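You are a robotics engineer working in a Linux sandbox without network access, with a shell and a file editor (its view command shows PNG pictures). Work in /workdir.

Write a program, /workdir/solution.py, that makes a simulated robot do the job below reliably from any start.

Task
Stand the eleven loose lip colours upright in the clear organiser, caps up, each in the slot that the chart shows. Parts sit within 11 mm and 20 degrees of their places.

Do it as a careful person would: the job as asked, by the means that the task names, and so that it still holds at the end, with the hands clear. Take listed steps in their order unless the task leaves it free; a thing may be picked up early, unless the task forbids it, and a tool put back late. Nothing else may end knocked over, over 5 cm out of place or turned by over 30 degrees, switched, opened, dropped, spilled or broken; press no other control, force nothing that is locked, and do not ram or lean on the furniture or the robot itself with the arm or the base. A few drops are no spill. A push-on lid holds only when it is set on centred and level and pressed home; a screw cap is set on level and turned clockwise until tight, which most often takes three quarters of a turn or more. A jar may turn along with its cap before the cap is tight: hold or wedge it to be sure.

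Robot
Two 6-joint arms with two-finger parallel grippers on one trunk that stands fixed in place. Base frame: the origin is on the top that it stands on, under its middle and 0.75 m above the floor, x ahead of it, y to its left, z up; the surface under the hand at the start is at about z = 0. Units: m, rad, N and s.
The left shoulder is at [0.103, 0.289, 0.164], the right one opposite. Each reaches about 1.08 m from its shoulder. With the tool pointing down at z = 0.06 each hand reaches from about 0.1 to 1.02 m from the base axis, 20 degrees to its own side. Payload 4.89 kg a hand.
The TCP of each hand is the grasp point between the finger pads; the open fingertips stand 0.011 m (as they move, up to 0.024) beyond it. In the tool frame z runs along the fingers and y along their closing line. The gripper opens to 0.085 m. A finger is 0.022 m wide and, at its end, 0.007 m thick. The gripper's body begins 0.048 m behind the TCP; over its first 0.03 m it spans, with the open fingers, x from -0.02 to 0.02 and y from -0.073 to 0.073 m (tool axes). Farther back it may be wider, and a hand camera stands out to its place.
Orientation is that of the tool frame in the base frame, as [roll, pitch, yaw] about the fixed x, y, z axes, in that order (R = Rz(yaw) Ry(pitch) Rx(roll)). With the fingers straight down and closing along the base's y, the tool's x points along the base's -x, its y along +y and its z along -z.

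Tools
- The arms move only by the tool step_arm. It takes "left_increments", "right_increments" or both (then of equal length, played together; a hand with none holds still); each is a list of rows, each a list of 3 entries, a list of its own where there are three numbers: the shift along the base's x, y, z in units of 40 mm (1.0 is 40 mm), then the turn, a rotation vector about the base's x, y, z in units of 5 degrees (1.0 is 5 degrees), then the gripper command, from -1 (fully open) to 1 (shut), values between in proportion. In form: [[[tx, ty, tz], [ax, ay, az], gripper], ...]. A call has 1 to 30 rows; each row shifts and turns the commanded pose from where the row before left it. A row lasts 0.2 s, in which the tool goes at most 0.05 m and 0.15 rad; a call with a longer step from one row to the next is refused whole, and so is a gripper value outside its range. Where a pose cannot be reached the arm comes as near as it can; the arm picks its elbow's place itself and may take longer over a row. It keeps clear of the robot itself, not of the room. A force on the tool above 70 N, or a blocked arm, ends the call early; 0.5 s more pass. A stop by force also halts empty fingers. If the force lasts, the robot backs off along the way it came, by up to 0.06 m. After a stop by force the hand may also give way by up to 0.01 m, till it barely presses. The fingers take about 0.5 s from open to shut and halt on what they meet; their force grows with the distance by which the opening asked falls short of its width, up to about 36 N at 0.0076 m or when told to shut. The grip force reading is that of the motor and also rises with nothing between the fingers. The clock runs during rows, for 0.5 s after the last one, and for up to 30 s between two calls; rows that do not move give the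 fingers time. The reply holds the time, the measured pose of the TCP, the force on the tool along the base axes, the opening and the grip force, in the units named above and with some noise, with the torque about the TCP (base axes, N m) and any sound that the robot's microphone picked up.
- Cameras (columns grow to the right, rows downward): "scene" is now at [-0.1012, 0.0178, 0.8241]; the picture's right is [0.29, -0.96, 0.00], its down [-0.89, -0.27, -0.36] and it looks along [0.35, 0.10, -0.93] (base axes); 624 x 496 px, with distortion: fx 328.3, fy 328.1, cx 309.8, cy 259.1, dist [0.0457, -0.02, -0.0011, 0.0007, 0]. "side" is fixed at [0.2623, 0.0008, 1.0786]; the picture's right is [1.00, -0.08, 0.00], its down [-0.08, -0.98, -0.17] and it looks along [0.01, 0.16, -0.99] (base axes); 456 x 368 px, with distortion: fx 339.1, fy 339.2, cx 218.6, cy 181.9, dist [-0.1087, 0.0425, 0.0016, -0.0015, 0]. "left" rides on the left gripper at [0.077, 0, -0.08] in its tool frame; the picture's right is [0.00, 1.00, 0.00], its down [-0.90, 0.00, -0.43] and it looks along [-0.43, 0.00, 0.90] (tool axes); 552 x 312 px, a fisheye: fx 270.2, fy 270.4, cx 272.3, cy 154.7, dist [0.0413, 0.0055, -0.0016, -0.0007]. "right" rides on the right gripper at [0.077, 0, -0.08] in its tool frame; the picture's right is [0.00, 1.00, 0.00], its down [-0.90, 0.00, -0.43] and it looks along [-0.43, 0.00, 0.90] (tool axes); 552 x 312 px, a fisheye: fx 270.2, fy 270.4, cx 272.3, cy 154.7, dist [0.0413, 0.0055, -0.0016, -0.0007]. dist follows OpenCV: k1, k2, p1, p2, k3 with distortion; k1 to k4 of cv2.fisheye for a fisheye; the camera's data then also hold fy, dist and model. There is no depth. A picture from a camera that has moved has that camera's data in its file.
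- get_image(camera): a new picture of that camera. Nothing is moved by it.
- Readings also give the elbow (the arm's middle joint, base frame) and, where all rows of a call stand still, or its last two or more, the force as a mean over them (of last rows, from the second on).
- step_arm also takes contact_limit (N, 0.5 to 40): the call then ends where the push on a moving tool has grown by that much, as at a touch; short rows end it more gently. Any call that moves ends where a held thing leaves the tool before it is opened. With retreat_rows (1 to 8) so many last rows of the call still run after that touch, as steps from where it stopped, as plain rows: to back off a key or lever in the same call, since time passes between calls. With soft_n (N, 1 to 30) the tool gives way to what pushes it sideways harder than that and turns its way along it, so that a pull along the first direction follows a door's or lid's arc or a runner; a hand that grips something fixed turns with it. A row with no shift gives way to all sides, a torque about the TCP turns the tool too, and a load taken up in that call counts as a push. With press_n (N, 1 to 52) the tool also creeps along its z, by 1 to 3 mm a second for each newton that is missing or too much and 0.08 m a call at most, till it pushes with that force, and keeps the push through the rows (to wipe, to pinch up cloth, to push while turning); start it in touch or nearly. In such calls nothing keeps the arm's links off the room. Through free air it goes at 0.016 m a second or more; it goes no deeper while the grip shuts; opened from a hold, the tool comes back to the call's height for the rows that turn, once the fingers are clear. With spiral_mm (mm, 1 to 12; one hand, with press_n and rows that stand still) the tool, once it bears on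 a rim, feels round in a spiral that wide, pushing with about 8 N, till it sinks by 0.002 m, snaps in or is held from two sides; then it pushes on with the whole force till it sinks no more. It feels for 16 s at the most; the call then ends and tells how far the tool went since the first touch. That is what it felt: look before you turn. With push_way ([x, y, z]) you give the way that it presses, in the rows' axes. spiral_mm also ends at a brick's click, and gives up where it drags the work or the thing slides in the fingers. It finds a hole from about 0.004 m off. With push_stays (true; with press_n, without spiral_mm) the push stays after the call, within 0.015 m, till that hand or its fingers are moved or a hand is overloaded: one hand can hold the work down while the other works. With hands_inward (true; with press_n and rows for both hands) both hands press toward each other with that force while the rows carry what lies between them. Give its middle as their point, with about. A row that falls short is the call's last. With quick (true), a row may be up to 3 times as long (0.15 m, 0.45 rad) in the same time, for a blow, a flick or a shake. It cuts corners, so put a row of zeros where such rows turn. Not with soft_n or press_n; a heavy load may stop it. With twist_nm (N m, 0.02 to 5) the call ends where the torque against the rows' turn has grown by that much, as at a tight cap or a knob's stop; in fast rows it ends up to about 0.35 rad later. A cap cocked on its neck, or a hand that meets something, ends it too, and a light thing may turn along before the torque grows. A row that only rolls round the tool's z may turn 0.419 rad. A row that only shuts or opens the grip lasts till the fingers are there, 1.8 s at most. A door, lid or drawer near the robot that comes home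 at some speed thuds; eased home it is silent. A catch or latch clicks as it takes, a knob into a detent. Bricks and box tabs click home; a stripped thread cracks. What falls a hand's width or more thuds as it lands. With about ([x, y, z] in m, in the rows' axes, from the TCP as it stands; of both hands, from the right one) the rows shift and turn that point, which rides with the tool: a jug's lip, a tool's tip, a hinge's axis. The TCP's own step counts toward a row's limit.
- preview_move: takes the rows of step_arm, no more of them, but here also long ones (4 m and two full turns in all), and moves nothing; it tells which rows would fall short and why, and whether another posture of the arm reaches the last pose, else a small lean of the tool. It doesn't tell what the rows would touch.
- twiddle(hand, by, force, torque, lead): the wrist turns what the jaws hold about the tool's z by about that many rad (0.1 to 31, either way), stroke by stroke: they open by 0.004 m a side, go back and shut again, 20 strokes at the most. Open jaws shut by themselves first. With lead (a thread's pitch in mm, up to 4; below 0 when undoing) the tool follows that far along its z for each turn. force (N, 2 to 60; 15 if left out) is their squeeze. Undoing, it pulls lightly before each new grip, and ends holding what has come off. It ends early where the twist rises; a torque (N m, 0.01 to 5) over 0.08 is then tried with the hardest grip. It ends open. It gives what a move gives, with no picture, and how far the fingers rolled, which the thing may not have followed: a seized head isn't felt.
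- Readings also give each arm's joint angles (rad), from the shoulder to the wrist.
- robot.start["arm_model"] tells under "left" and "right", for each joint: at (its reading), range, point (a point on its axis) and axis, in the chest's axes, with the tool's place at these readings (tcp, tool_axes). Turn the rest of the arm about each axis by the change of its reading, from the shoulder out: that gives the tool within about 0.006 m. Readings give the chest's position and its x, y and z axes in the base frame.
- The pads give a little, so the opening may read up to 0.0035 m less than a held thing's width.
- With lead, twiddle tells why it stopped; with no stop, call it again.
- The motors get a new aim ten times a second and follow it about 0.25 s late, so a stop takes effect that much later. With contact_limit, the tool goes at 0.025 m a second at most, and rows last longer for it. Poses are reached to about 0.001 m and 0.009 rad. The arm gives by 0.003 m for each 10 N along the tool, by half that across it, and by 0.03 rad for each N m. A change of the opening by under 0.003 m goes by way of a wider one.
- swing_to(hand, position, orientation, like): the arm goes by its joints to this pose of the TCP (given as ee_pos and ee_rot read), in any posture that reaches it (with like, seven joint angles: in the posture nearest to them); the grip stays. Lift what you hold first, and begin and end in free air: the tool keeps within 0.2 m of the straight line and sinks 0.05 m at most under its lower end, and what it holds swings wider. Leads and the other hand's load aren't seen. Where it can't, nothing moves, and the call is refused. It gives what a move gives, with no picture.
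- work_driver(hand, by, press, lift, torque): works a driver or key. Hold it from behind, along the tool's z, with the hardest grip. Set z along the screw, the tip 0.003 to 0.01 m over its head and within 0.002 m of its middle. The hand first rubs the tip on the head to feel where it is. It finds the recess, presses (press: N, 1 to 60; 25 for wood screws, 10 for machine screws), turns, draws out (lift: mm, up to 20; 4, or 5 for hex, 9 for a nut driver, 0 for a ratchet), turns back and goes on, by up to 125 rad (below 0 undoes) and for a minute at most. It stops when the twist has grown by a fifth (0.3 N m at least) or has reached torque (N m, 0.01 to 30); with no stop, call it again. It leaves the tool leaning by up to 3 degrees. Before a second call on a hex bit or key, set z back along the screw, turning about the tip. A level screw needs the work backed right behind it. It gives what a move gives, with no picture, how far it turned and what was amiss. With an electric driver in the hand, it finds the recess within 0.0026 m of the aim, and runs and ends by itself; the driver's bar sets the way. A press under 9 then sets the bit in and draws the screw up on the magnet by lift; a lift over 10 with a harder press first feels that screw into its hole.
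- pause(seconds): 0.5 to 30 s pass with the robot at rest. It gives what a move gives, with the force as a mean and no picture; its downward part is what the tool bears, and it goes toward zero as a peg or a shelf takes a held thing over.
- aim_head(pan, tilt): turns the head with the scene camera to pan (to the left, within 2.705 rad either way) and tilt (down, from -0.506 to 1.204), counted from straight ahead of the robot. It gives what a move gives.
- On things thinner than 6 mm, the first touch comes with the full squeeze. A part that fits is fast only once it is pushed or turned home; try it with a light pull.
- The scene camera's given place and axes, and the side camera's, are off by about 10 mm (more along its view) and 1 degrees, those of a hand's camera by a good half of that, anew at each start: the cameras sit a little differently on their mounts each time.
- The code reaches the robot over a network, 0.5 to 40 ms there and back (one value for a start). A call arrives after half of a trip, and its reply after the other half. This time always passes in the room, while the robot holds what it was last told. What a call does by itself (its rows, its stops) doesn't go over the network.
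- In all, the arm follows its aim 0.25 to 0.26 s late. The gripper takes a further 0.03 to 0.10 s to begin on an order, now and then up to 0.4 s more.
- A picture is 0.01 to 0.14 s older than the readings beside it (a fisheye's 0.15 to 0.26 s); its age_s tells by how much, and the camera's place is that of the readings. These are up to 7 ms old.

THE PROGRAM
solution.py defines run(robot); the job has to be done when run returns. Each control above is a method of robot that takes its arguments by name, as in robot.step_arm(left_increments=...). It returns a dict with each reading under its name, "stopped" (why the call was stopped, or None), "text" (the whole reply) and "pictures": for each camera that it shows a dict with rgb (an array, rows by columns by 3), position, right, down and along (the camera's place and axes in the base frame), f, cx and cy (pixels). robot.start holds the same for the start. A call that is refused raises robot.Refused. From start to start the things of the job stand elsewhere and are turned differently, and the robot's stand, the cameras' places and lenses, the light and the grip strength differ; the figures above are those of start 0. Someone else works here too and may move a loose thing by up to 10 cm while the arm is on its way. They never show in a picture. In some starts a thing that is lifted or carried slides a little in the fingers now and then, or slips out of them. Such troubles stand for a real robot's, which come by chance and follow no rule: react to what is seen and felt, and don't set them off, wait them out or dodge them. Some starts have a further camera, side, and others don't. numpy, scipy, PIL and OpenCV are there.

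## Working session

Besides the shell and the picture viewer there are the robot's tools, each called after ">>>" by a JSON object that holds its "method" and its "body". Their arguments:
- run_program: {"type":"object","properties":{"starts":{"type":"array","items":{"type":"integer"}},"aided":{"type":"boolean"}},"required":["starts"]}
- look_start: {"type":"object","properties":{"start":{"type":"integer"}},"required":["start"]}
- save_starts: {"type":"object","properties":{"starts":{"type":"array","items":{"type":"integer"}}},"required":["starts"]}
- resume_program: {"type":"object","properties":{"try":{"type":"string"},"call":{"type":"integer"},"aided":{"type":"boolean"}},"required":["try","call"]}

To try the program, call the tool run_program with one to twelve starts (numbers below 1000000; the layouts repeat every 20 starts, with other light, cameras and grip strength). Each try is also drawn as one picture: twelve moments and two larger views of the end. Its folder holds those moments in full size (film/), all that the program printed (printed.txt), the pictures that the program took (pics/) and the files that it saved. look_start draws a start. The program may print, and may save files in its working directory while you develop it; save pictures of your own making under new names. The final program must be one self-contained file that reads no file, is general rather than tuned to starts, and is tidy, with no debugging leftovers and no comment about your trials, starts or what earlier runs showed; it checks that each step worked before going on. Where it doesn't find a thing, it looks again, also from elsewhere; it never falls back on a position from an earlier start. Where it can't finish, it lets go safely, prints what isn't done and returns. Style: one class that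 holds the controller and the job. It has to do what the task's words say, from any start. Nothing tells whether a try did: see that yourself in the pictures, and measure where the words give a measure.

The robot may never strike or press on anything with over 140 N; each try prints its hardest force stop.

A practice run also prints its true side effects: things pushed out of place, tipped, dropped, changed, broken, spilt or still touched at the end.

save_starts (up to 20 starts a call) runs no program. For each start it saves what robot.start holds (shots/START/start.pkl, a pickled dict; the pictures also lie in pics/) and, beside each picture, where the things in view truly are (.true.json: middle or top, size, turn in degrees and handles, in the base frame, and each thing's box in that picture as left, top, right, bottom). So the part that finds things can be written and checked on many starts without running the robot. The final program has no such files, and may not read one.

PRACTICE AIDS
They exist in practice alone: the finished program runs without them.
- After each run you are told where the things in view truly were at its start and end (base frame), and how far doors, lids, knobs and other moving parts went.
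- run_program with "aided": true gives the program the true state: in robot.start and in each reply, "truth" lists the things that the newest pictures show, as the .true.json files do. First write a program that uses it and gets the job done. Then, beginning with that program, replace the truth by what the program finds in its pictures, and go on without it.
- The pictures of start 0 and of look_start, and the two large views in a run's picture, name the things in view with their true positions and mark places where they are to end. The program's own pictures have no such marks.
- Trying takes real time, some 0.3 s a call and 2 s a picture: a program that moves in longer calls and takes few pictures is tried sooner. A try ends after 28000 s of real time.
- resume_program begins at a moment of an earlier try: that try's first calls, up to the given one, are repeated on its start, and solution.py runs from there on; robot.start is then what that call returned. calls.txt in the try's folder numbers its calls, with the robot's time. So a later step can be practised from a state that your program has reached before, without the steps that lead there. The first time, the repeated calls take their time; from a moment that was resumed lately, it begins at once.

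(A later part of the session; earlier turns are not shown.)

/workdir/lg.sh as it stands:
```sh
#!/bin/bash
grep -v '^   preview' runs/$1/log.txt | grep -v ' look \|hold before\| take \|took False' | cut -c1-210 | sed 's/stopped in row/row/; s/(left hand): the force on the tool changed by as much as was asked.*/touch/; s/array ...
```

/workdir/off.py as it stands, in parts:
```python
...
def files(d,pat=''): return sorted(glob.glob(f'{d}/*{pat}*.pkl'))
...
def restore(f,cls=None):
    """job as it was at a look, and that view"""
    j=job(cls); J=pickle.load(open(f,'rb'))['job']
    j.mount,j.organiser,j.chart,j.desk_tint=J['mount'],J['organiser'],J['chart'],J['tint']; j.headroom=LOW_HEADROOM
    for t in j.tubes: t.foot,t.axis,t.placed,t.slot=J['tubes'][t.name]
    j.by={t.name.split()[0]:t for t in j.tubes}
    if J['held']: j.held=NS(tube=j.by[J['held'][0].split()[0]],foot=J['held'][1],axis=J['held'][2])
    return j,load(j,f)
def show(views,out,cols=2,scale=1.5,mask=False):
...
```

```bash
cd /workdir && sed -n 790,1140p dev/main.py
```

```text
                if column == len(places):
                    places.append((tube, seen))
                best.setdefault((row, column), seen)
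        scores = np.zeros((len(sought), len(places)))
        for cell, seen in best.items():
            scores[cell] = seen.score
        if doubted:
            doubted.foot = None
        for cell in zip(*linear_sum_assignment(-scores)):
            if cell in best:
                sought[cell[0]].foot, sought[cell[0]].axis = best[cell].foot, best[cell].axis

    def missing(self):
        return [tube for tube in self.tubes if tube.foot is None]

    def search(self, views=()):
        """Look over the desk, nearest places first, until no tube is missing."""
        views, self.headroom = list(views), HIGH_HEADROOM
        spots = sorted((np.r_[self.organiser[:2] + spot, 0] for spot in SEARCH_SPOTS),
                       key=lambda spot: np.linalg.norm(spot - self.tool()[0]))
        spots = [tube.last_seen * [1, 1, 0] for tube in self.missing() if tube.last_seen is not None] + spots
        try:
            for spot in spots:
                if not self.missing():
                    return
                view = self.look_at(spot, 0, -15, .27) or self.look_at(spot, 0, -35, .3)
                if view:
                    views.append(view)
                    self.identify(views, .3)
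            self.identify(views, .22)
            for tube in self.missing():
                tube.ruled_out = []
        finally:
            self.headroom = LOW_HEADROOM

    def close_views(self, tube):
        """One picture from above for a lying tube; two from different sides for a standing one."""
        middle, views, sides = tube.foot + tube.axis * tube.length / 2, [], []
        if tube.axis[2] > .5:
            angles = [(yaw, tilt) for tilt in (45, 15) for yaw in (-40, 40, 0, 80, -80, 115, -125)]
        else:
            angles = [tuple(grip.pose[3:]) for grip in self.cap_grips(tube)[:1] + self.body_grips(tube)[:6]]
            angles += [(0, -20), (-60, -40), (0, -45), (-120, 0)]
        for yaw, tilt in dict.fromkeys(angles):
            view = self.look_at(middle, yaw, tilt, .19) if all(abs(yaw - side) > 35 for side in sides) else None
            if view:
                views, sides = views + [view], sides + [yaw]
                if len(views) > (tube.axis[2] > .5):
                    break
        return views

    def inspect(self, tube):
        """Measure a tube from close by, following it if it has moved, and make sure which end is its cap."""
        for _ in range(3):
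            middle, standing = tube.foot + tube.axis * tube.length / 2, tube.axis[2] > .5
            views = self.close_views(tube)
            if not views:
                raise RuntimeError(f"the {tube.name} cannot be seen from close by")
            self.identify(views, .3, doubted=tube)
            if tube.foot is None:
                tube.ruled_out.append(middle)
                tube.last_seen = middle
                raise RuntimeError(f"the {tube.name} is not where it was")
            seen = self.refine_on_desk(views, tube, tube.foot, tube.axis)
            if seen.axis[2] < .5:
                turned = self.refine_on_desk(views, tube, seen.foot + tube.length * seen.axis, -seen.axis)
                if turned.score > .7 * seen.score:
                    seen = max(seen, turned, key=lambda place: self.seam_strength(views[0], tube, place))
            tube.foot, tube.axis = seen.foot, seen.axis
            if np.linalg.norm(seen.middle - middle) < .025 and (seen.axis[2] > .5) == standing:
                return
        raise RuntimeError(f"the {tube.name} does not keep still")

    # ------------------------------------------------------------------ gripping

    @staticmethod
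    def cap_hold(tube):
        """A tube in the tool frame, at 45 degrees, with the pads' corners just below its top and past its axis."""
        axis, forward = unit(np.array([-1., 0, -1])), unit(np.array([-1., 0, 1]))
        foot = PAD_CORNER - min(.007, tube.radius - .001) * forward - (tube.length - .008) * axis
        return SimpleNamespace(tube=tube, foot=foot, axis=axis)

    @staticmethod
    def body_hold(tube, share, tilt, way):
        """A lying tube in the tool frame, held at a share of its length with the fingertips just off the desk."""
        ahead, _, up = tool_axes(0, tilt)
        tip = np.array([PAD_HALF * np.sign(tilt), 0, PAD_TIP])
        foot = tip + (tube.radius - .0014) * up - share * tube.length * way * ahead
        return SimpleNamespace(tube=tube, foot=foot, axis=way * ahead)

    @staticmethod
    def pose_for(hold, foot, axis, yaw):
        """The pose at this yaw in which a held tube lies along the axis given."""
        tilt = np.degrees(np.arctan2(-hold.axis[0], -hold.axis[2]) - np.arctan2(axis @ heading(yaw), axis[2]))
        length = hold.tube.length
        return np.r_[foot + length * axis - tool_axes(yaw, tilt) @ (hold.foot + length * hold.axis), yaw, tilt]

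    def lying_pose(self, hold, foot, axis):
        yaw = bearing(-np.sign(hold.axis[0]) * axis)
        return max((self.pose_for(hold, foot, axis, yaw + turn) for turn in (0, -360)),
                   key=lambda pose: self.reach(pose[None])[0])

    def best_grips(self, tube, poses, costs):
        """The grips for which the hand has room, the roomiest and cheapest first. The fingers open so far
        that they halve the gap to the next thing."""
        balls = self.obstacles(but=tube)
        retreats = -.035 * tool_axes(poses[:, 3], poses[:, 4])[:, :, 2]
        if tube.axis[2] < .5:
            retreats[:] = .026 * UP
        room = np.min([self.room(poses + share * np.pad(retreats, ((0, 0), (0, 2))), 2 * tube.radius, balls)
                       for share in (0, .5, 1)], 0)
        order = np.argsort(costs + 3 * np.exp((.005 - room.clip(0)) / .0025))
        return [SimpleNamespace(pose=poses[k], retreat=retreats[k],
                                opening=2 * tube.radius + np.clip(room[k], GRIP_PLAY / 2, GRIP_PLAY))
                for k in order if room[k] > .0035]

    def cap_grips(self, tube):
        hold = self.cap_hold(tube)
        if tube.axis[2] > .5:
            yaws = np.arange(-185, 130, 15)
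            poses = np.array([self.pose_for(hold, tube.foot, tube.axis, yaw) for yaw in yaws])
            return self.best_grips(tube, poses, np.abs(yaws + 20) / 100 + np.exp(-self.reach(poses).clip(0) / .02))
        if not 30 < bearing(tube.axis) < 125:
            return []
        return self.best_grips(tube, self.lying_pose(hold, tube.foot, tube.axis)[None], 0)

    def body_grips(self, tube):
        styles = list(product((.5, .35, .65, .2, .8, .08, .92, -.02, 1.02), (0, -20, 20, -40, 40, -54), (-1, 1)))
        poses = np.array([self.lying_pose(self.body_hold(tube, *style), tube.foot, tube.axis) for style in styles])
        costs = [3 * abs(share - .5) + (tilt / 45) ** 2 for share, tilt, _ in styles]
        return self.best_grips(tube, poses,
                               costs + np.abs(poses[:, 3] + 40) / 200 + np.exp(-self.reach(poses).clip(0) / .01))

    def take(self, tube, grips):
        """Take a tube with the first of these grips that the arm can get to; tells whether there was one."""
        for grip in grips[:8]:
            if self.travel(shifted(grip.pose, grip.retreat), then=[grip.pose]):
                break
        else:
            return False
        self.set_opening(grip.opening)
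        target = grip.pose[:3]
        if not self.feel(target + .25 * grip.retreat, .005):
            self.feel(target, .003)
        if np.linalg.norm(target - self.tool()[0]) < .003:
            self.set_opening(0)
            if self.has(tube):
                place, axes = self.tool()
                self.held = SimpleNamespace(tube=tube, foot=(tube.foot - place) @ axes * [1, 0, 1],
                                            axis=unit(tube.axis @ axes * [1, 0, 1]))
                tube.placed = False
                return True
            self.set_opening(grip.opening)
        self.slide((grip.retreat, CAREFUL))
        raise RuntimeError(f"the fingers did not get hold of the {tube.name}")

    def held_place(self):
        """The foot and the axis of the held tube in the base frame."""
        place, axes = self.tool()
        return place + axes @ self.held.foot, axes @ self.held.axis

    def let_go(self, play, retreat):
        tube, self.held = self.held.tube, None
        self.set_opening(2 * tube.radius + play)
        self.slide((.5 * retreat, .005), (.5 * retreat, CAREFUL))

    def lay_down(self):
        """Lay the held tube on a free part of the desk, turned so that its cap can be taken."""
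        tube, balls = self.held.tube, self.obstacles()
        places = [(np.r_[self.organiser[:2] + spot, tube.radius] - tube.length / 2 * heading(turn), heading(turn))
                  for spot, turn in product(STAGES, (75, 90, 55))]
        poses = [self.lying_pose(self.held, *place) for place in places]
        opening = 2 * tube.radius + GRIP_PLAY
        here = self.room(poses, opening, balls, self.held)
        then = self.room([self.lying_pose(self.cap_hold(tube), *place) for place in places], opening, balls)
        order = np.argsort(-np.minimum(here, .02) - np.minimum(then, .012), kind="stable")
        for k in [k for k in order if here[k] > .004][:8]:
            if self.travel(shifted(poses[k], .03 * UP), then=[poses[k]]):
                break
        else:
            raise RuntimeError(f"there is no place to lay the {tube.name} down")
        if not self.feel(poses[k][:3] + .004 * UP, .004):
            self.slide((-.007 * UP, FEELING), contact_limit=TOUCH_FORCE)
        tube.foot, tube.axis = places[k]
        self.let_go(GRIP_PLAY, .03 * UP)

    # ------------------------------------------------------------------ filling the slots

    def seats(self, hold):
        return np.array([self.pose_for(hold, self.slot_floor(hold.tube.slot), UP, yaw) for yaw in SEAT_YAWS])

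    def seat_room(self, seats, tube, balls):
        """The room that the hand has at each seat, on its way down to it and as it lets go and backs off."""
        back = -tool_axes(seats[:, 3], seats[:, 4])[:, :, 2]
        shifts = [0 * back] + [way * length for way in (back, 0 * back + UP) for length in (.012, .03)]
        poses = np.vstack([seats + np.pad(shift, ((0, 0), (0, 2))) for shift in shifts])
        return self.room(poses, 2 * tube.radius + RELEASE_PLAY, balls).reshape(len(shifts), -1).min(0)

    def measure_seats(self):
        """For each tube and each yaw of the hand: the room at its seat beside each other tube, and with none."""
        filled = [self.tube_balls(self.slot_floor(tube.slot), UP, tube.radius, tube.length) for tube in self.tubes]
        self.seat_rooms = []
        for tube in self.tubes:
            seats = self.seats(self.cap_hold(tube))
            rooms = np.array([self.seat_room(seats, tube, balls) for balls in filled + [self.fixed_balls()]])
            rooms[-1, self.reach(seats) < .025] = -.01
            self.seat_rooms.append(rooms)

    def next_tube(self):
        """The first in the order that leaves the fingers most room between the slots and carries few tubes
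        over others. One that has given trouble waits, unless its slot would get closed in."""
        placed = frozenset(k for k, tube in enumerate(self.tubes) if tube.placed)
        waiting = {k for k, tube in enumerate(self.tubes) if not tube.placed and tube.failures < MOST_FAILURES}
        lefts = [-1 if tube.foot is None else tube.foot[1] for tube in self.tubes]
        hazards = [.3 if tube.foot is not None and tube.axis[2] > .5 else .1 for tube in self.tubes]

        def cost(k, done):
            room = self.seat_rooms[k][[*done, -1]].min(0).max()
            return (np.exp(-room / .002) + sum(hazards[i] for i in waiting - done if lefts[i] > lefts[k])
                    + least(done | {k}))

        @lru_cache(maxsize=None)
        def least(done):
            return min((cost(k, done) for k in waiting - done), default=0)

        first = min(waiting, key=lambda k: cost(k, placed) + max(self.tubes[k].failures - 1, 0), default=None)
        return None if first is None else self.tubes[first]

    def entries(self):
        """Ways into the held tube's slot, best first: a pose in the open, one over the slot, and the seat."""
        tube, balls = self.held.tube, self.obstacles()
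        seats = self.seats(self.held)
        room = self.seat_room(seats, tube, balls)
        rise = self.on_rim(tube.slot[0] + 1, 0)[2] + .005 - SLOT_FLOORS[tube.slot[0]]
        cost = np.exp(-room.clip(-.01) / .003) + .3 * np.exp(-self.reach(seats).clip(0) / .02)
        for k in [k for k in np.argsort(cost + np.abs(SEAT_YAWS + 20) / 2000) if room[k] > -.001][:8]:
            over = shifted(seats[k], rise * UP)
            shifts = [.04 * heading(way) for way in (180, 135, -135, 90, -90)] + list(np.arange(1, 8)[:, None] * .015 * UP)
            for shift in shifts:
                way = self.subdivide([shifted(over, shift), over], .004, 4)
                gaps = self.room(way, 2 * tube.radius, balls, self.held)
                if gaps[0] > .008 and gaps.min() > min(gaps[-1], .004) - .001:
                    yield way[0], over, seats[k], room[k]
                    break

    def tcp_for(self, foot):
        """Where the TCP has to go for the held tube's foot to be at a point."""
        return self.tool()[0] + foot - self.held_place()[0]

    def lower_into_slot(self):
        """Feel the held tube down to its slot's floor; where it meets a wall, try a little to the side."""
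        slot = self.held.tube.slot
        floor, front, back = self.slot_floor(slot), self.on_rim(slot[0], 0)[2], self.on_rim(slot[0] + 1, 0)[2]
        aim, sideways = floor * [1, 1, 0], iter((1, -2, 3, -4, 2, 0, 0))
        allowed = max(.0004, (SLOT_WIDTH / 2 - self.held.tube.radius) / 5)
        for _ in range(7):
            for _ in range(4):
                if np.linalg.norm((self.held_place()[0] - aim)[:2]) < allowed:
                    break
                self.slide((aim + (back + .004) * UP - self.held_place()[0], CAREFUL))
            for height, step in ((back - .003, .002), (front - .003, .002), (floor[2] + .003, .003), (-.006, FEELING)):
                if self.feel(self.tcp_for(aim + height * UP), step):
                    break
            height = self.held_place()[0][2]
            if height < front - .006:
                return
            self.slide(((back + .004 - height) * UP, .005))
            if front + .002 < height < back - .002:
                aim = aim + .0012 * next(sideways) * heading(self.organiser[2] + 90)
            else:
                aim = aim + .0012 * np.sign(front + back - 2 * height) * heading(self.organiser[2])
        raise RuntimeError(f"the {self.held.tube.name} does not go into its slot")

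    def insert(self):
        tube = self.held.tube
        for gate, over, seat, room in self.entries():
            if self.travel(gate, then=[over, seat]):
                break
        else:
            raise RuntimeError(f"there is no way to the slot of the {tube.name}")
        self.check_hold(self.look())
        self.move([over], CAREFUL)
        self.lower_into_slot()
        tube.foot, tube.axis, tube.placed = self.slot_floor(tube.slot), UP, True
        self.let_go(RELEASE_PLAY + 2 * np.clip(room - .002, 0, .004), -.05 * self.tool()[1][:, 2])
        self.check_slot(self.look(), tube)

    def check_hold(self, view):
        pass

    def check_slot(self, view, tube):
        pass

    # ------------------------------------------------------------------ the job

    def clear_the_view(self):
        """Draw both hands back from the desk and swing the right arm round behind the robot."""
        for hand in ("right", "left"):
            path = [np.array([.36, self.pose(hand)[1], .4, 0, 0])]
            if hand == "right":
                path += list(np.array([[.36, -.42, .36, 0, 0], [.27, -.68, .33, -30, 0], [.06, -.75, .3, -60, 0],
                                       [-.15, -.71, .3, -90, 0], [-.38, -.7, .3, -90, 0]]))
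            self.move(path, hand=hand)

    def take_stock(self):
        """Find the organiser, read the chart and find the loose tubes."""
        views = []
        for y in (.17, -.03, -.23):
            self.move([np.array([.28, y, .23, 0, -12])])
            views.append(self.look())
        views.append(self.locate_organiser(views))
        self.read_chart()
        views += filter(None, [self.look_at(np.r_[self.organiser[:2] + SEARCH_SPOTS[3], 0], 0, -5, .3)])
        self.identify(views, .25)
        self.search(views)
        self.measure_seats()

    def put_away(self, tube):
        self.opening["left"] = 2 * tube.radius + GRIP_PLAY
        for _ in range(3):
            self.inspect(tube)
            if self.take(tube, self.cap_grips(tube)):
                return self.insert()
            if tube.axis[2] > .5 or not self.take(tube, self.body_grips(tube)):
                break
            self.lay_down()
        raise RuntimeError(f"the fingers have no room at the {tube.name}")

    def run(self):
        self.clear_the_view()
        self.take_stock()
        while tube := self.next_tube():
            try:
                if self.held:
                    self.lay_down()
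                if self.missing():
                    self.search()
                if tube.foot is None:
                    raise RuntimeError(f"the {tube.name} was not found")
                self.put_away(tube)
            except RuntimeError as trouble:
                print("Trouble:", trouble)
                tube.failures += 1


def run(robot):
    LipColourJob(robot).run()
```

```bash
cd /workdir && cat dev/hbase.py dev/hrun.py off.py trk.py; ls runs; nproc; free -g
```

```text
# ======================= DEBUG HARNESS =======================
import pickle, time
TRUE={'red and white lipstick':('red and white lipstick',30),'black lipstick':('black lipstick',28),'yellow gloss':('yellow lip gloss',58),'pale pink gloss':('blush pink lip gloss',60),'lilac gloss':('lilac lip gloss',72),'grey gloss':('grey lip gloss',44),'rose gloss':('rose lip gloss',70),'mauve gloss':('spare mauve lip gloss',73),'coral gloss':('coral lip gloss',69),'nude gloss':('slim nude lip gloss',84),'cherry gloss':('spare cherry lip gloss',73)}
def true_rod(T,name):
    n,bl=TRUE[name]; t=T.get(n)
    if t is None: return None
    w=T.get(n+' wand') or T.get(n+' cap'); c=np.array(t['centre']); tl=np.radians(t['tilt'])
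    if t['tilt']>=85:
        u=heading(t['yaw']-90.)
        if w is not None: d=unit((np.array(w['centre'])-c)*[1,1,0]); u=u if u@d>.99 else d
    elif t['tilt']<=1: u=UP
    elif w is not None:
        d=unit(np.array(w['centre'])-c); u=unit(d*[1,1,0])*np.sin(tl)+UP*np.cos(tl)
    else: u=heading(t['yaw']-90.)*np.sin(tl)+UP*np.cos(tl)
    return c-u*bl/2e3,u
class Spy:
    def __init__(s,robot): s.r=robot; s.start=robot.start; s.Refused=robot.Refused; s.T={}; s.fresh={}; s.last=None; s.log=open('log.txt','w',buffering=1); s.np=0; s.n=0
    def __getattr__(s,k):
        f=getattr(s.r,k)
        def g(**a):
            r=f(**a); s.last=r; s.n+=1
            if k=='get_image':
                s.fresh={t['name']:t for t in r.get('truth',[])}; s.T.update(s.fresh)
            if k=='preview_move':
                s.np+=1
                if 'short' in r['text']: print('   preview',r['text'][:150],file=s.log)
            elif r.get('stopped') or 'heard' in r['text'] or 'short by' in r['text']: print('   stop',s.n,r['left_ee_pos'],r['left_contact_force'],(r.get('stopped') or '')[:110],[l for l in r['text'].split('\n') if 'heard' in l or 'short by' in l],file=s.log)
            return r
        return g
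class Debug(LipColourJob):
    def __init__(s,robot):
        super().__init__(Spy(robot)); s.n=0; s.tag='x'; s.t0=time.time()
    def say(s,*a): print('%4d %6.1f %4.0f'%(s.robot.n,s.readings['clock'],time.time()-s.t0),*a,file=s.robot.log)
    def look(s):
        v=super().look(); s.n+=1; import sys
        who=[sys._getframe(i).f_code.co_name for i in (1,2)]; who=who[1] if who[0]=='look_at' else who[0]
        r=dict(s.robot.last); r['state']={k:x for k,x in s.readings.items() if k not in('pictures','text','truth','arm_model')}
        r['job']=dict(mount=s.mount,organiser=s.organiser,chart=s.chart,tint=s.desk_tint,tubes={t.name:(t.foot,t.axis,t.placed,t.slot) for t in s.tubes},held=s.held and (s.held.tube.name,s.held.foot,s.held.axis))
        pickle.dump(r,open(f'{s.n:03d}_{s.tag}_{who}.pkl','wb')); s.say('look',s.n,who,np.round(s.pose(),3).tolist()); return v
    def fit_organiser(s,views):
        r=super().fit_organiser(views); s.say('organiser %.2f'%r[0],np.round(r[1],4),np.round(r[2][:3]*1e3,1),np.round(np.degrees(r[2][3:]),2)); return r
    def find_chart(s,view):
        r=super().find_chart(view); s.say('chart %.2f'%r[0],np.round(r[1],4),s.robot.T.get('lip colour chart',{}).get('centre')); return r
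import traceback
def err(job,tube,foot=None,axis=None):
    t=true_rod(job.robot.fresh,tube.name)
    if t is None: return 'no truth'
    if foot is None: foot,axis=tube.foot,tube.axis
    if foot is None: return 'missing; true %s %s'%(np.round(t[0],3),np.round(t[1],2))
    return 'err foot %s top %s'%(np.round((foot-t[0])*1e3,1),np.round((foot+axis*tube.length-t[0]-t[1]*tube.length)*1e3,1))
class Run(Debug):
    def inspect(s,tube):
        s.tag=tube.name.split()[0]
        try: super().inspect(tube)
        finally: s.say('inspect',tube.name,None if tube.foot is None else (np.round(tube.foot,3),np.round(tube.axis,2)),err(s,tube))
    def take(s,tube,poses):
        s.say('take',tube.name,len(poses)); r=super().take(tube,poses)
        s.say('  took',r,np.round(s.pose(),3).tolist(),'w %.4f'%s.readings['left_grip_width']); return r
    def lay_down(s):
        super().lay_down(); s.say('  laid',np.round(s.pose(),3).tolist())
    def lower_into_slot(s):
        try: super().lower_into_slot()
        finally:
            if s.held:
                f,a=s.held_place(); s.say('  lowered',np.round(s.pose(),3).tolist(),'foot off',np.round((f-s.slot_floor(s.held.tube.slot))*1e3,1),'axis',np.round(a,3),'F',s.readings['left_contact_force'])
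    def check_hold(s,*a):
        if s.held: s.say('  hold before',err(s,s.held.tube,*s.held_place()))
        r=super().check_hold(*a)
        if s.held: s.say('  hold after',r,err(s,s.held.tube,*s.held_place()))
        return r
    def check_slot(s,view,tube):
        s.say('  placed',tube.name,err(s,tube)); return super().check_slot(view,tube)
    def measure_seats(s):
        super().measure_seats()
        for t in s.tubes:
            tr=true_rod(s.robot.T,t.name); s.say('   ',t.name,t.slot,None if t.foot is None or tr is None else np.round((t.foot-tr[0])*1e3,1))
    def search(s,*a):
        if s.missing(): s.say('search',[t.name for t in s.missing()]); s.tag='search'
        m=s.missing(); super().search(*a)
        for t in m: s.say('  found',t.name,None if t.foot is None else (np.round(t.foot,3),np.round(t.axis,2)),err(s,t))
        if s.missing():
            s.lost=getattr(s,'lost',0)+1
            if s.lost>1: raise ValueError('lost')
    def route(s,goal,then=()):
        r=super().route(goal,then)
        if not r: s.say('   no route',np.round(goal,3).tolist())
        return r
    def put_away(s,tube):
        pickle.dump({k:v for k,v in s.__dict__.items() if k not in('robot','readings')},open('state_%d.pk'%s.robot.n,'wb'))
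        try: super().put_away(tube)
        except RuntimeError as e:
            s.say('TROUBLE',e); s.troubles=getattr(s,'troubles',0)+1
            if s.troubles>9: raise ValueError('giving up')
            raise
def run(robot):
    j=Run(robot)
    try: j.run()
    except Exception: j.say(traceback.format_exc()); print(traceback.format_exc()[-600:])
    j.say('end; previews',j.robot.np); print('clock',j.readings['clock'],'real',round(time.time()-j.t0))
import sys,pickle,glob,time,re
src=open('/workdir/dev/main.py').read()
hb=open('/workdir/dev/hbase.py').read()
exec(src); exec(hb[:hb.index('class Spy')])
NS=SimpleNamespace
START=pickle.load(open('/workdir/shots/0/start.pkl','rb'))
def job(cls=None):
    return (cls or LipColourJob)(NS(start=START))
def load(j,f):
    r=pickle.load(open(f,'rb')); j.readings.update(r['state'])
    v=j.develop(r['pictures']['left'],*j.tool(),j.readings['left_grip_width']); v.rgb=r['pictures']['left']['rgb']; v.T={t['name']:t for t in r.get('truth',[])}; v.job=r.get('job'); v.f=f
    return v
def files(d,pat=''): return sorted(glob.glob(f'{d}/*{pat}*.pkl'))
GOOD=sorted(glob.glob('/workdir/runs/014_*')+glob.glob('/workdir/runs/015_*'))
CAL=pickle.load(open('/workdir/tmp/cal2.pk','rb'))
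def ready(d,cls=None):
    j=job(cls); d=d if d.startswith('/') else '/workdir/'+d
    if d in CAL: j.organiser,j.mount,j.desk_tint=CAL[d]
    return j
import json
SLOTS=dict(zip(TUBES,[(0,5),(0,0),(0,2),(0,1),(1,5),(1,4),(1,3),(1,2),(1,1),(1,0),(0,4)]))
def layout(n,cls=None):
    T={}
    for f in glob.glob(f'/workdir/shots/{n}/pics/*.true.json'):
        x=json.load(open(f)); x=x if isinstance(x,list) else x.get('things',x)
        for t in x: T[t['name']]=t
    j=job(cls); j.T=T; j.headroom=LOW_HEADROOM
    for t in j.tubes:
        r=true_rod(T,t.name); t.slot=SLOTS[t.name]
        if r: t.foot,t.axis=r
    return j
def truth_job(n,cls=None):
    j=layout(n,cls); m=np.mean([t.foot+t.axis*t.length/2 for t in j.tubes if t.axis[2]<.5],0)
    j.m=m; return j
    
def truth_job(n,cls=None):
    j=layout(n,cls); m=np.mean([t.foot+t.axis*t.length/2 for t in j.tubes if t.axis[2]<.5],0)
    o=np.array([.3363,-.0653])+.05*np.round((m[:2]-[.234,.017])/.05)
    j.organiser=np.r_[o,.5,0]; j.chart=np.r_[o+[.125,.184],0,0]; return j
def restore(f,cls=None):
    """job as it was at a look, and that view"""
    j=job(cls); J=pickle.load(open(f,'rb'))['job']
    j.mount,j.organiser,j.chart,j.desk_tint=J['mount'],J['organiser'],J['chart'],J['tint']; j.headroom=LOW_HEADROOM
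    for t in j.tubes: t.foot,t.axis,t.placed,t.slot=J['tubes'][t.name]
    j.by={t.name.split()[0]:t for t in j.tubes}
    if J['held']: j.held=NS(tube=j.by[J['held'][0].split()[0]],foot=J['held'][1],axis=J['held'][2])
    return j,load(j,f)
def show(views,out,cols=2,scale=1.5,mask=False):
    ims=[]
    for v in views:
        im=v.rgb.astype(np.float32); im=im*(150/np.median(im))
        if mask: im=im*(.5+.5*v.valid[...,None])
        im=cv2.resize(np.clip(im,0,255).astype(np.uint8),None,fx=scale,fy=scale,interpolation=cv2.INTER_CUBIC)
        for pts,col in getattr(v,'marks',[]):
            for p in pts: cv2.circle(im,tuple(int(x) for x in (p+.5)*scale),1,col,-1)
        if getattr(v,'crop',None) is not None: x0,y0,x1,y1=[int(c*scale) for c in v.crop]; im=im[y0:y1,x0:x1].copy()
        cv2.putText(im,getattr(v,'label',v.f.split('/')[-1]),(4,14),0,.45,(255,255,0),1); ims.append(im)
    while len(ims)%cols: ims.append(ims[0]*0)
    cv2.imwrite(out,np.vstack([np.hstack(ims[i:i+cols]) for i in range(0,len(ims),cols)])[...,::-1])
import pickle,glob,sys
last={}
for f in sorted(glob.glob(sys.argv[1]+'/*.pkl')):
    r=pickle.load(open(f,'rb'))
    for t in r.get('truth',[]):
        if any(k in t['name'] for k in sys.argv[2:]) and not t['name'].endswith(('wand','cap')):
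            c=t['centre']+[t['yaw'],t['tilt']]
            if t['name'] not in last or max(abs(a-b) for a,b in zip(c[:3],last[t['name']]))>.0015: print(f.split('/')[-1],r['state']['clock'],t['name'],c); last[t['name']]=c
002_start4
003_start0
004_start0
005_start0
006_start0
007_start0
008_start0
009_start0
010_start1
010_start14
010_start5
011_start0
012_start10
012_start11
012_start12
012_start13
012_start15
012_start2
012_start3
012_start4
012_start6
012_start7
012_start8
012_start9
013_start0
014_start16
014_start17
015_start22
015_start23
015_start24
015_start26
015_start27
015_start28
015_start29
015_start30
016_start0
016_start1
017_start1
018_start1
019_start1
020_start1
020_start12
020_start16
021_start0
021_start11
021_start2
021_start3
021_start4
021_start5
021_start6
021_start7
021_start8
021_start9
2
               total        used        free      shared  buff/cache   available
Mem:               3           0           3           0           0           3
Swap:              0           0           0
```

View /workdir/start0/pics/000_scene.png

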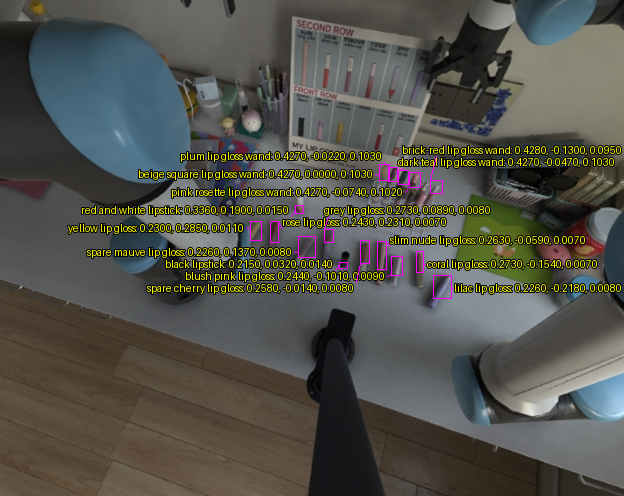

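```bash
cd /workdir && ./lg.sh 021_start0 | tail -50; ls runs/021_start0 | head -100 | tr '\n' ' '; ls runs/021_start2/*.png runs/021*.png 2>/dev/null
```

```text
 515 811.8 1757 no route [0.317,0.125,0.055,-125.0,-0.115]
 515 811.8 1761 no route [0.386,0.126,0.055,-90.0,-0.115]
 515 811.8 1766 no route [0.386,0.176,0.055,-90.0,-0.115]
 515 811.8 1770 no route [0.361,0.125,0.055,-105.0,-0.115]
 515 811.8 1774 no route [0.361,0.126,0.055,-90.0,-0.115]
 515 811.8 1778 no route [0.361,0.175,0.055,-105.0,-0.115]
 515 811.8 1782 no route [0.361,0.176,0.055,-90.0,-0.115]
 515 811.8 1787 no route [0.316,0.125,0.055,-105.0,-0.115]
 515 811.8 1791 no route [0.317,0.125,0.055,-125.0,-0.115]
 515 811.8 1797 no route [0.386,0.126,0.055,-90.0,-0.115]
 515 811.8 1802 no route [0.386,0.176,0.055,-90.0,-0.115]
 515 811.8 1807 no route [0.361,0.125,0.055,-105.0,-0.115]
 515 811.8 1811 no route [0.361,0.126,0.055,-90.0,-0.115]
 515 811.8 1816 no route [0.361,0.175,0.055,-105.0,-0.115]
 515 811.8 1821 no route [0.361,0.176,0.055,-90.0,-0.115]
 515 811.8 1825 no route [0.316,0.125,0.055,-105.0,-0.115]
 515 811.8 1829 no route [0.317,0.125,0.055,-125.0,-0.115]
 515 811.8 1835 no route [0.386,0.126,0.055,-90.0,-0.115]
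 515 811.8 1840 no route [0.386,0.176,0.055,-90.0,-0.115]
 515 811.8 1845 no route [0.361,0.125,0.055,-105.0,-0.115]
 515 811.8 1849 no route [0.361,0.126,0.055,-90.0,-0.115]
 515 811.8 1854 no route [0.361,0.175,0.055,-105.0,-0.115]
 515 811.8 1858 no route [0.361,0.176,0.055,-90.0,-0.115]
 515 811.8 1863 no route [0.316,0.125,0.055,-105.0,-0.115]
 515 811.8 1867 no route [0.317,0.125,0.055,-125.0,-0.115]
 515 811.8 1873 no route [0.386,0.126,0.055,-90.0,-0.115]
 515 811.8 1878 no route [0.386,0.176,0.055,-90.0,-0.115]
 515 811.8 1883 no route [0.361,0.125,0.055,-105.0,-0.115]
 515 811.8 1888 no route [0.361,0.126,0.055,-90.0,-0.115]
 515 811.8 1893 no route [0.361,0.175,0.055,-105.0,-0.115]
 515 811.8 1899 no route [0.361,0.176,0.055,-90.0,-0.115]
 515 811.8 1904 no route [0.316,0.125,0.055,-105.0,-0.115]
 515 811.8 1909 no route [0.317,0.125,0.055,-125.0,-0.115]
 515 811.8 1915 no route [0.386,0.126,0.055,-90.0,-0.115]
 515 811.8 1921 no route [0.386,0.176,0.055,-90.0,-0.115]
 515 811.8 1926 no route [0.361,0.125,0.055,-105.0,-0.115]
 515 811.8 1931 no route [0.361,0.126,0.055,-90.0,-0.115]
 515 811.8 1936 no route [0.361,0.175,0.055,-105.0,-0.115]
 515 811.8 1942 no route [0.361,0.176,0.055,-90.0,-0.115]
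 515 811.8 1947 no route [0.316,0.125,0.055,-105.0,-0.115]
 515 811.8 1952 no route [0.317,0.125,0.055,-125.0,-0.115]
 515 811.8 1958 no route [0.386,0.126,0.055,-90.0,-0.115]
 515 811.8 1964 no route [0.386,0.176,0.055,-90.0,-0.115]
 515 811.8 1969 no route [0.361,0.125,0.055,-105.0,-0.115]
 515 811.8 1974 no route [0.361,0.126,0.055,-90.0,-0.115]
 515 811.8 1979 no route [0.361,0.175,0.055,-105.0,-0.115]
 515 811.8 1984 no route [0.361,0.176,0.055,-90.0,-0.115]
 515 811.8 1989 no route [0.316,0.125,0.055,-105.0,-0.115]
 515 811.8 1994 no route [0.317,0.125,0.055,-125.0,-0.115]
 515 811.8 1994 end; previews 87
001_x_take_stock.pkl 002_x_take_stock.pkl 003_x_take_stock.pkl 004_x_locate_organiser.pkl 005_x_locate_organiser.pkl 006_x_locate_organiser.pkl 007_x_locate_organiser.pkl 008_x_read_chart.pkl 009_x_take_stock.pkl 010_yellow_close_views.pkl 011_search_search.pkl 012_rose_close_views.pkl 013_rose_close_views.pkl 014_rose_close_views.pkl 015_yellow_close_views.pkl 016_yellow_close_views.pkl 017_yellow_close_views.pkl 018_red_close_views.pkl 019_red_close_views.pkl 020_red_insert.pkl 021_red_insert.pkl 022_grey_close_views.pkl 023_grey_close_views.pkl 024_grey_insert.pkl 025_grey_insert.pkl 026_rose_close_views.pkl 027_rose_close_views.pkl 028_rose_insert.pkl 029_rose_insert.pkl 030_mauve_close_views.pkl 031_mauve_close_views.pkl 032_mauve_insert.pkl 033_mauve_insert.pkl 034_cherry_close_views.pkl 035_cherry_close_views.pkl 036_cherry_insert.pkl 037_cherry_insert.pkl 038_coral_close_views.pkl 039_coral_close_views.pkl 040_coral_insert.pkl 041_coral_insert.pkl 042_nude_close_views.pkl 043_nude_close_views.pkl 044_nude_insert.pkl 045_nude_insert.pkl 046_lilac_close_views.pkl 047_lilac_close_views.pkl 048_lilac_insert.pkl 049_lilac_insert.pkl 050_yellow_close_views.pkl 051_yellow_close_views.pkl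 052_yellow_insert.pkl 053_yellow_insert.pkl 054_pale_close_views.pkl 055_search_search.pkl 056_pale_close_views.pkl calls.txt film film.png log.txt pics printed.txt solution.py state_142.pk state_174.pk state_213.pk state_252.pk state_292.pk state_330.pk state_36.pk state_369.pk state_410.pk state_449.pk state_490.pk state_506.pk state_52.pk state_97.pk runs/021_start2/film.png
```

```bash
cd /workdir && for d in runs/020_* runs/021_*; do grep -v 'no route\|preview\| look ' $d/log.txt | grep -B2 -A3 'left the tool\|left the fingers' | grep 'took True\|stop\|found\|TROUBLE' | cut -c1-150 | sed "s/^/$(basename $d) /; s/array//g; s/  */ /g"; done | head -90
```

```text
020_start1 197 328.7 627 took True [0.193, 0.285, 0.028, 7.998, -40.222] w 0.0217
020_start1 stop 199 stopped in row 19 (left hand): the held thing left the tool; the commanded pose is now the measured one []
020_start1 199 334.4 638 TROUBLE the yellow gloss left the fingers
020_start1 254 411.2 772 took True [0.222, -0.114, 0.026, -2.899, -0.229] w 0.0176
020_start1 256 416.1 785 TROUBLE the pale pink gloss left the fingers
020_start1 stop 258 stopped in row 1 (left hand): the held thing left the tool; the commanded pose is now the measured one []
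020_start1 286 462.6 860 took True [0.151, 0.034, 0.071, -20.03, 44.633] w 0.0196
020_start16 135 237.0 450 took True [0.374, 0.113, 0.027, 75.951, -45.092] w 0.0177
020_start16 stop 137 stopped in row 8 (left hand): the held thing left the tool; the commanded pose is now the measured one []
020_start16 137 239.5 454 TROUBLE the pale pink gloss left the fingers
020_start16 192 318.4 590 took True [0.283, 0.003, 0.028, -85.175, 19.882] w 0.0189
020_start16 194 320.5 595 TROUBLE the black lipstick left the fingers
020_start16 stop 196 stopped in row 1 (left hand): the held thing left the tool; the commanded pose is now the measured one []
020_start16 405 631.9 1166 took True [0.241, -0.121, 0.025, -6.394, 0.115] w 0.0133
020_start16 stop 407 stopped in row 9 (left hand): the held thing left the tool; the commanded pose is now the measured one []
020_start16 407 634.9 1172 TROUBLE the nude gloss left the fingers
021_start0 45 116.2 414 took True [0.217, 0.287, 0.027, -8.342, -20.283] w 0.0216
021_start0 stop 47 [0.2778, 0.2849, 0.0771] [-0.2, 0.9, 0.5] stopped in row 8 (left hand): the held thing left the tool; the commanded pose is now the measure
021_start0 48 120.8 429 TROUBLE the yellow gloss left the fingers
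021_start0 52 124.3 440 found yellow gloss (([0.228, 0.28 , 0.011]), ([-1. , 0.01, 0. ])) err foot [-0.2 0.5 0. ] top [-0.2 1.3 0. ]
021_start0 499 790.0 1623 took True [0.233, -0.101, 0.026, 1.466, -0.115] w 0.0173
021_start0 stop 501 [0.3206, 0.058, 0.0552] [0.9, 0.1, -0.4] stopped in row 15 (left hand): the held thing left the tool; the commanded pose is now the measur
021_start0 502 795.3 1633 TROUBLE the pale pink gloss left the fingers
021_start0 506 800.0 1642 found pale pink gloss (([ 0.285, -0.033, 0.009]), ([-0.67, 0.74, 0. ])) err foot [ 39.9 -45.2 0. ] top [-68.2 72.8
021_start2 62 143.5 516 took True [0.395, 0.117, 0.028, 76.81, -45.034] w 0.0213
021_start2 stop 64 [0.3769, 0.0797, 0.1199] [-0.7, -0.1, 0.3] stopped in row 9 (left hand): the held thing left the tool; the commanded pose is now the measur
021_start2 65 147.1 524 TROUBLE the yellow gloss left the fingers
021_start2 69 151.6 534 found yellow gloss (([0.396, 0.096, 0.011]), ([0.13, 0.99, 0. ])) err foot [-2.7 0.4 0. ] top [-2.2 0.3 0. ]
021_start3 228 372.9 945 took True [0.311, 0.082, 0.027, 90.389, -44.805] w 0.0126
021_start3 stop 230 [0.2938, 0.0616, 0.1424] [-0.4, 0.7, -0.7] stopped in row 8 (left hand): the held thing left the tool; the commanded pose is now the measu
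021_start3 231 376.9 950 TROUBLE the rose gloss left the fingers
021_start3 235 381.7 958 found rose gloss (([0.263, 0.023, 0.006]), ([0.19, 0.98, 0. ])) err foot [-12.8 -69. -0.5] top [ 23.2 117.5 -0.5]
021_start3 513 796.4 1619 took True [0.174, -0.244, 0.026, 2.097, 0.115] w 0.0166
021_start3 stop 515 [0.2242, 0.0729, 0.0554] [-0.6, 0.0, 0.5] stopped in row 21 (left hand): the held thing left the tool; the commanded pose is now the measu
021_start3 516 803.8 1632 TROUBLE the lilac gloss left the fingers
021_start3 520 809.1 1640 found lilac gloss (([ 0.242, -0.053, 0.009]), ([-0.41, 0.91, 0. ])) err foot [ 0.8 -1.2 1. ] top [-0.7 -1.9 1. ]
021_start5 365 595.1 1261 took True [0.389, 0.07, 0.027, 88.098, -45.206] w 0.0144
021_start5 stop 367 [0.389, 0.071, 0.1896] [-1.0, -0.6, -0.1] stopped in row 7 (left hand): the held thing left the tool; the commanded pose is now the measur
021_start5 368 598.5 1266 TROUBLE the coral gloss left the fingers
021_start5 372 603.5 1275 found coral gloss (([ 0.389, -0.023, 0.007]), ([-0., 1., 0.])) err foot [ 2.5 -0.2 0. ] top [-0.9 -0.1 0. ]
021_start7 238 398.7 1025 took True [0.274, -0.162, 0.026, -8.628, -0.115] w 0.0176
021_start7 stop 240 [0.3254, -0.0521, 0.1358] [0.0, 1.5, 1.3] stopped in row 12 (left hand): the held thing left the tool; the commanded pose is now the measu
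021_start7 241 405.8 1038 TROUBLE the pale pink gloss left the fingers
021_start7 245 409.4 1044 found pale pink gloss (([ 0.291, -0.199, 0.009]), ([-0.92, 0.38, 0. ])) err foot [ 54.1 -26.9 0. ] top [-92.9 36.3
021_start7 367 584.9 1307 took True [0.223, -0.207, 0.026, -6.795, -0.286] w 0.0144
021_start7 stop 369 [0.2755, -0.0365, 0.0551] [0.2, 0.4, 0.1] stopped in row 14 (left hand): the held thing left the tool; the commanded pose is now the measu
021_start7 370 590.9 1318 TROUBLE the coral gloss left the fingers
021_start7 374 595.4 1325 found coral gloss (([ 0.313, -0.149, 0.007]), ([-0.96, 0.27, 0. ])) err foot [-1.1 -3.7 0. ] top [-0.8 -2.7 0. ]
021_start7 461 731.5 1566 took True [0.258, -0.249, 0.026, 1.294, -0.0] w 0.0173
021_start7 stop 463 [0.2759, 0.0122, 0.0545] [-0.2, -0.2, -0.2] stopped in row 17 (left hand): the held thing left the tool; the commanded pose is now the mea
021_start7 464 738.1 1578 TROUBLE the lilac gloss left the fingers
021_start7 468 743.0 1587 found lilac gloss (([ 0.315, -0.1 , 0.009]), ([-0.76, 0.65, 0. ])) err foot [-0.6 -3.5 1. ] top [2.4 0.1 1. ]
021_start8 433 693.3 1471 took True [0.224, -0.321, 0.025, -26.619, -0.0] w 0.0167
021_start8 stop 435 [0.237, -0.2828, 0.1] [-0.5, -0.1, -0.3] stopped in row 7 (left hand): the held thing left the tool; the commanded pose is now the measure
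021_start8 436 699.8 1485 TROUBLE the lilac gloss left the fingers
021_start8 440 703.5 1493 found lilac gloss (([ 0.258, -0.336, 0.009]), ([-0.9 , 0.43, 0. ])) err foot [0.7 0.6 1. ] top [ 0.1 -0.6 1. ]
021_start9 235 389.8 1047 took True [0.278, -0.22, 0.026, 10.233, -0.115] w 0.0176
021_start9 stop 237 [0.3608, 0.0226, 0.1019] [0.5, -0.3, 0.6] stopped in row 26 (left hand): the held thing left the tool; the commanded pose is now the measu
021_start9 238 399.7 1063 TROUBLE the pale pink gloss left the fingers
021_start9 242 405.2 1073 found pale pink gloss (([ 0.354, -0.03 , 0.009]), ([0.16, 0.99, 0. ])) err foot [ 0.1 -2.3 0. ] top [-1.1 -2.1 0. ]
021_start9 425 668.8 1476 took True [0.235, -0.327, 0.026, 1.982, -0.172] w 0.0172
021_start9 stop 427 [0.2859, 0.0237, 0.0759] [-0.4, -0.4, 0.5] stopped in row 25 (left hand): the held thing left the tool; the commanded pose is now the meas
021_start9 428 678.0 1493 TROUBLE the lilac gloss left the fingers
021_start9 432 683.6 1502 found lilac gloss (([ 0.261, -0.069, 0.009]), ([-0.1 , 0.99, 0. ])) err foot [-0.2 -1.9 1. ] top [-1.9 -2.1 1. ]
```

```bash
cd /workdir && cat > t.py <<'E'
from off import *
fs=files('runs/021_start4','insert')
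vs=[restore(f)[1] for f in fs]
show(vs[0::2][:9],'tmp/a.png',3,1.0)
show(vs[1::2][2:],'tmp/b.png',3,1.0)
E
python t.py
```

```text
(no output)
```

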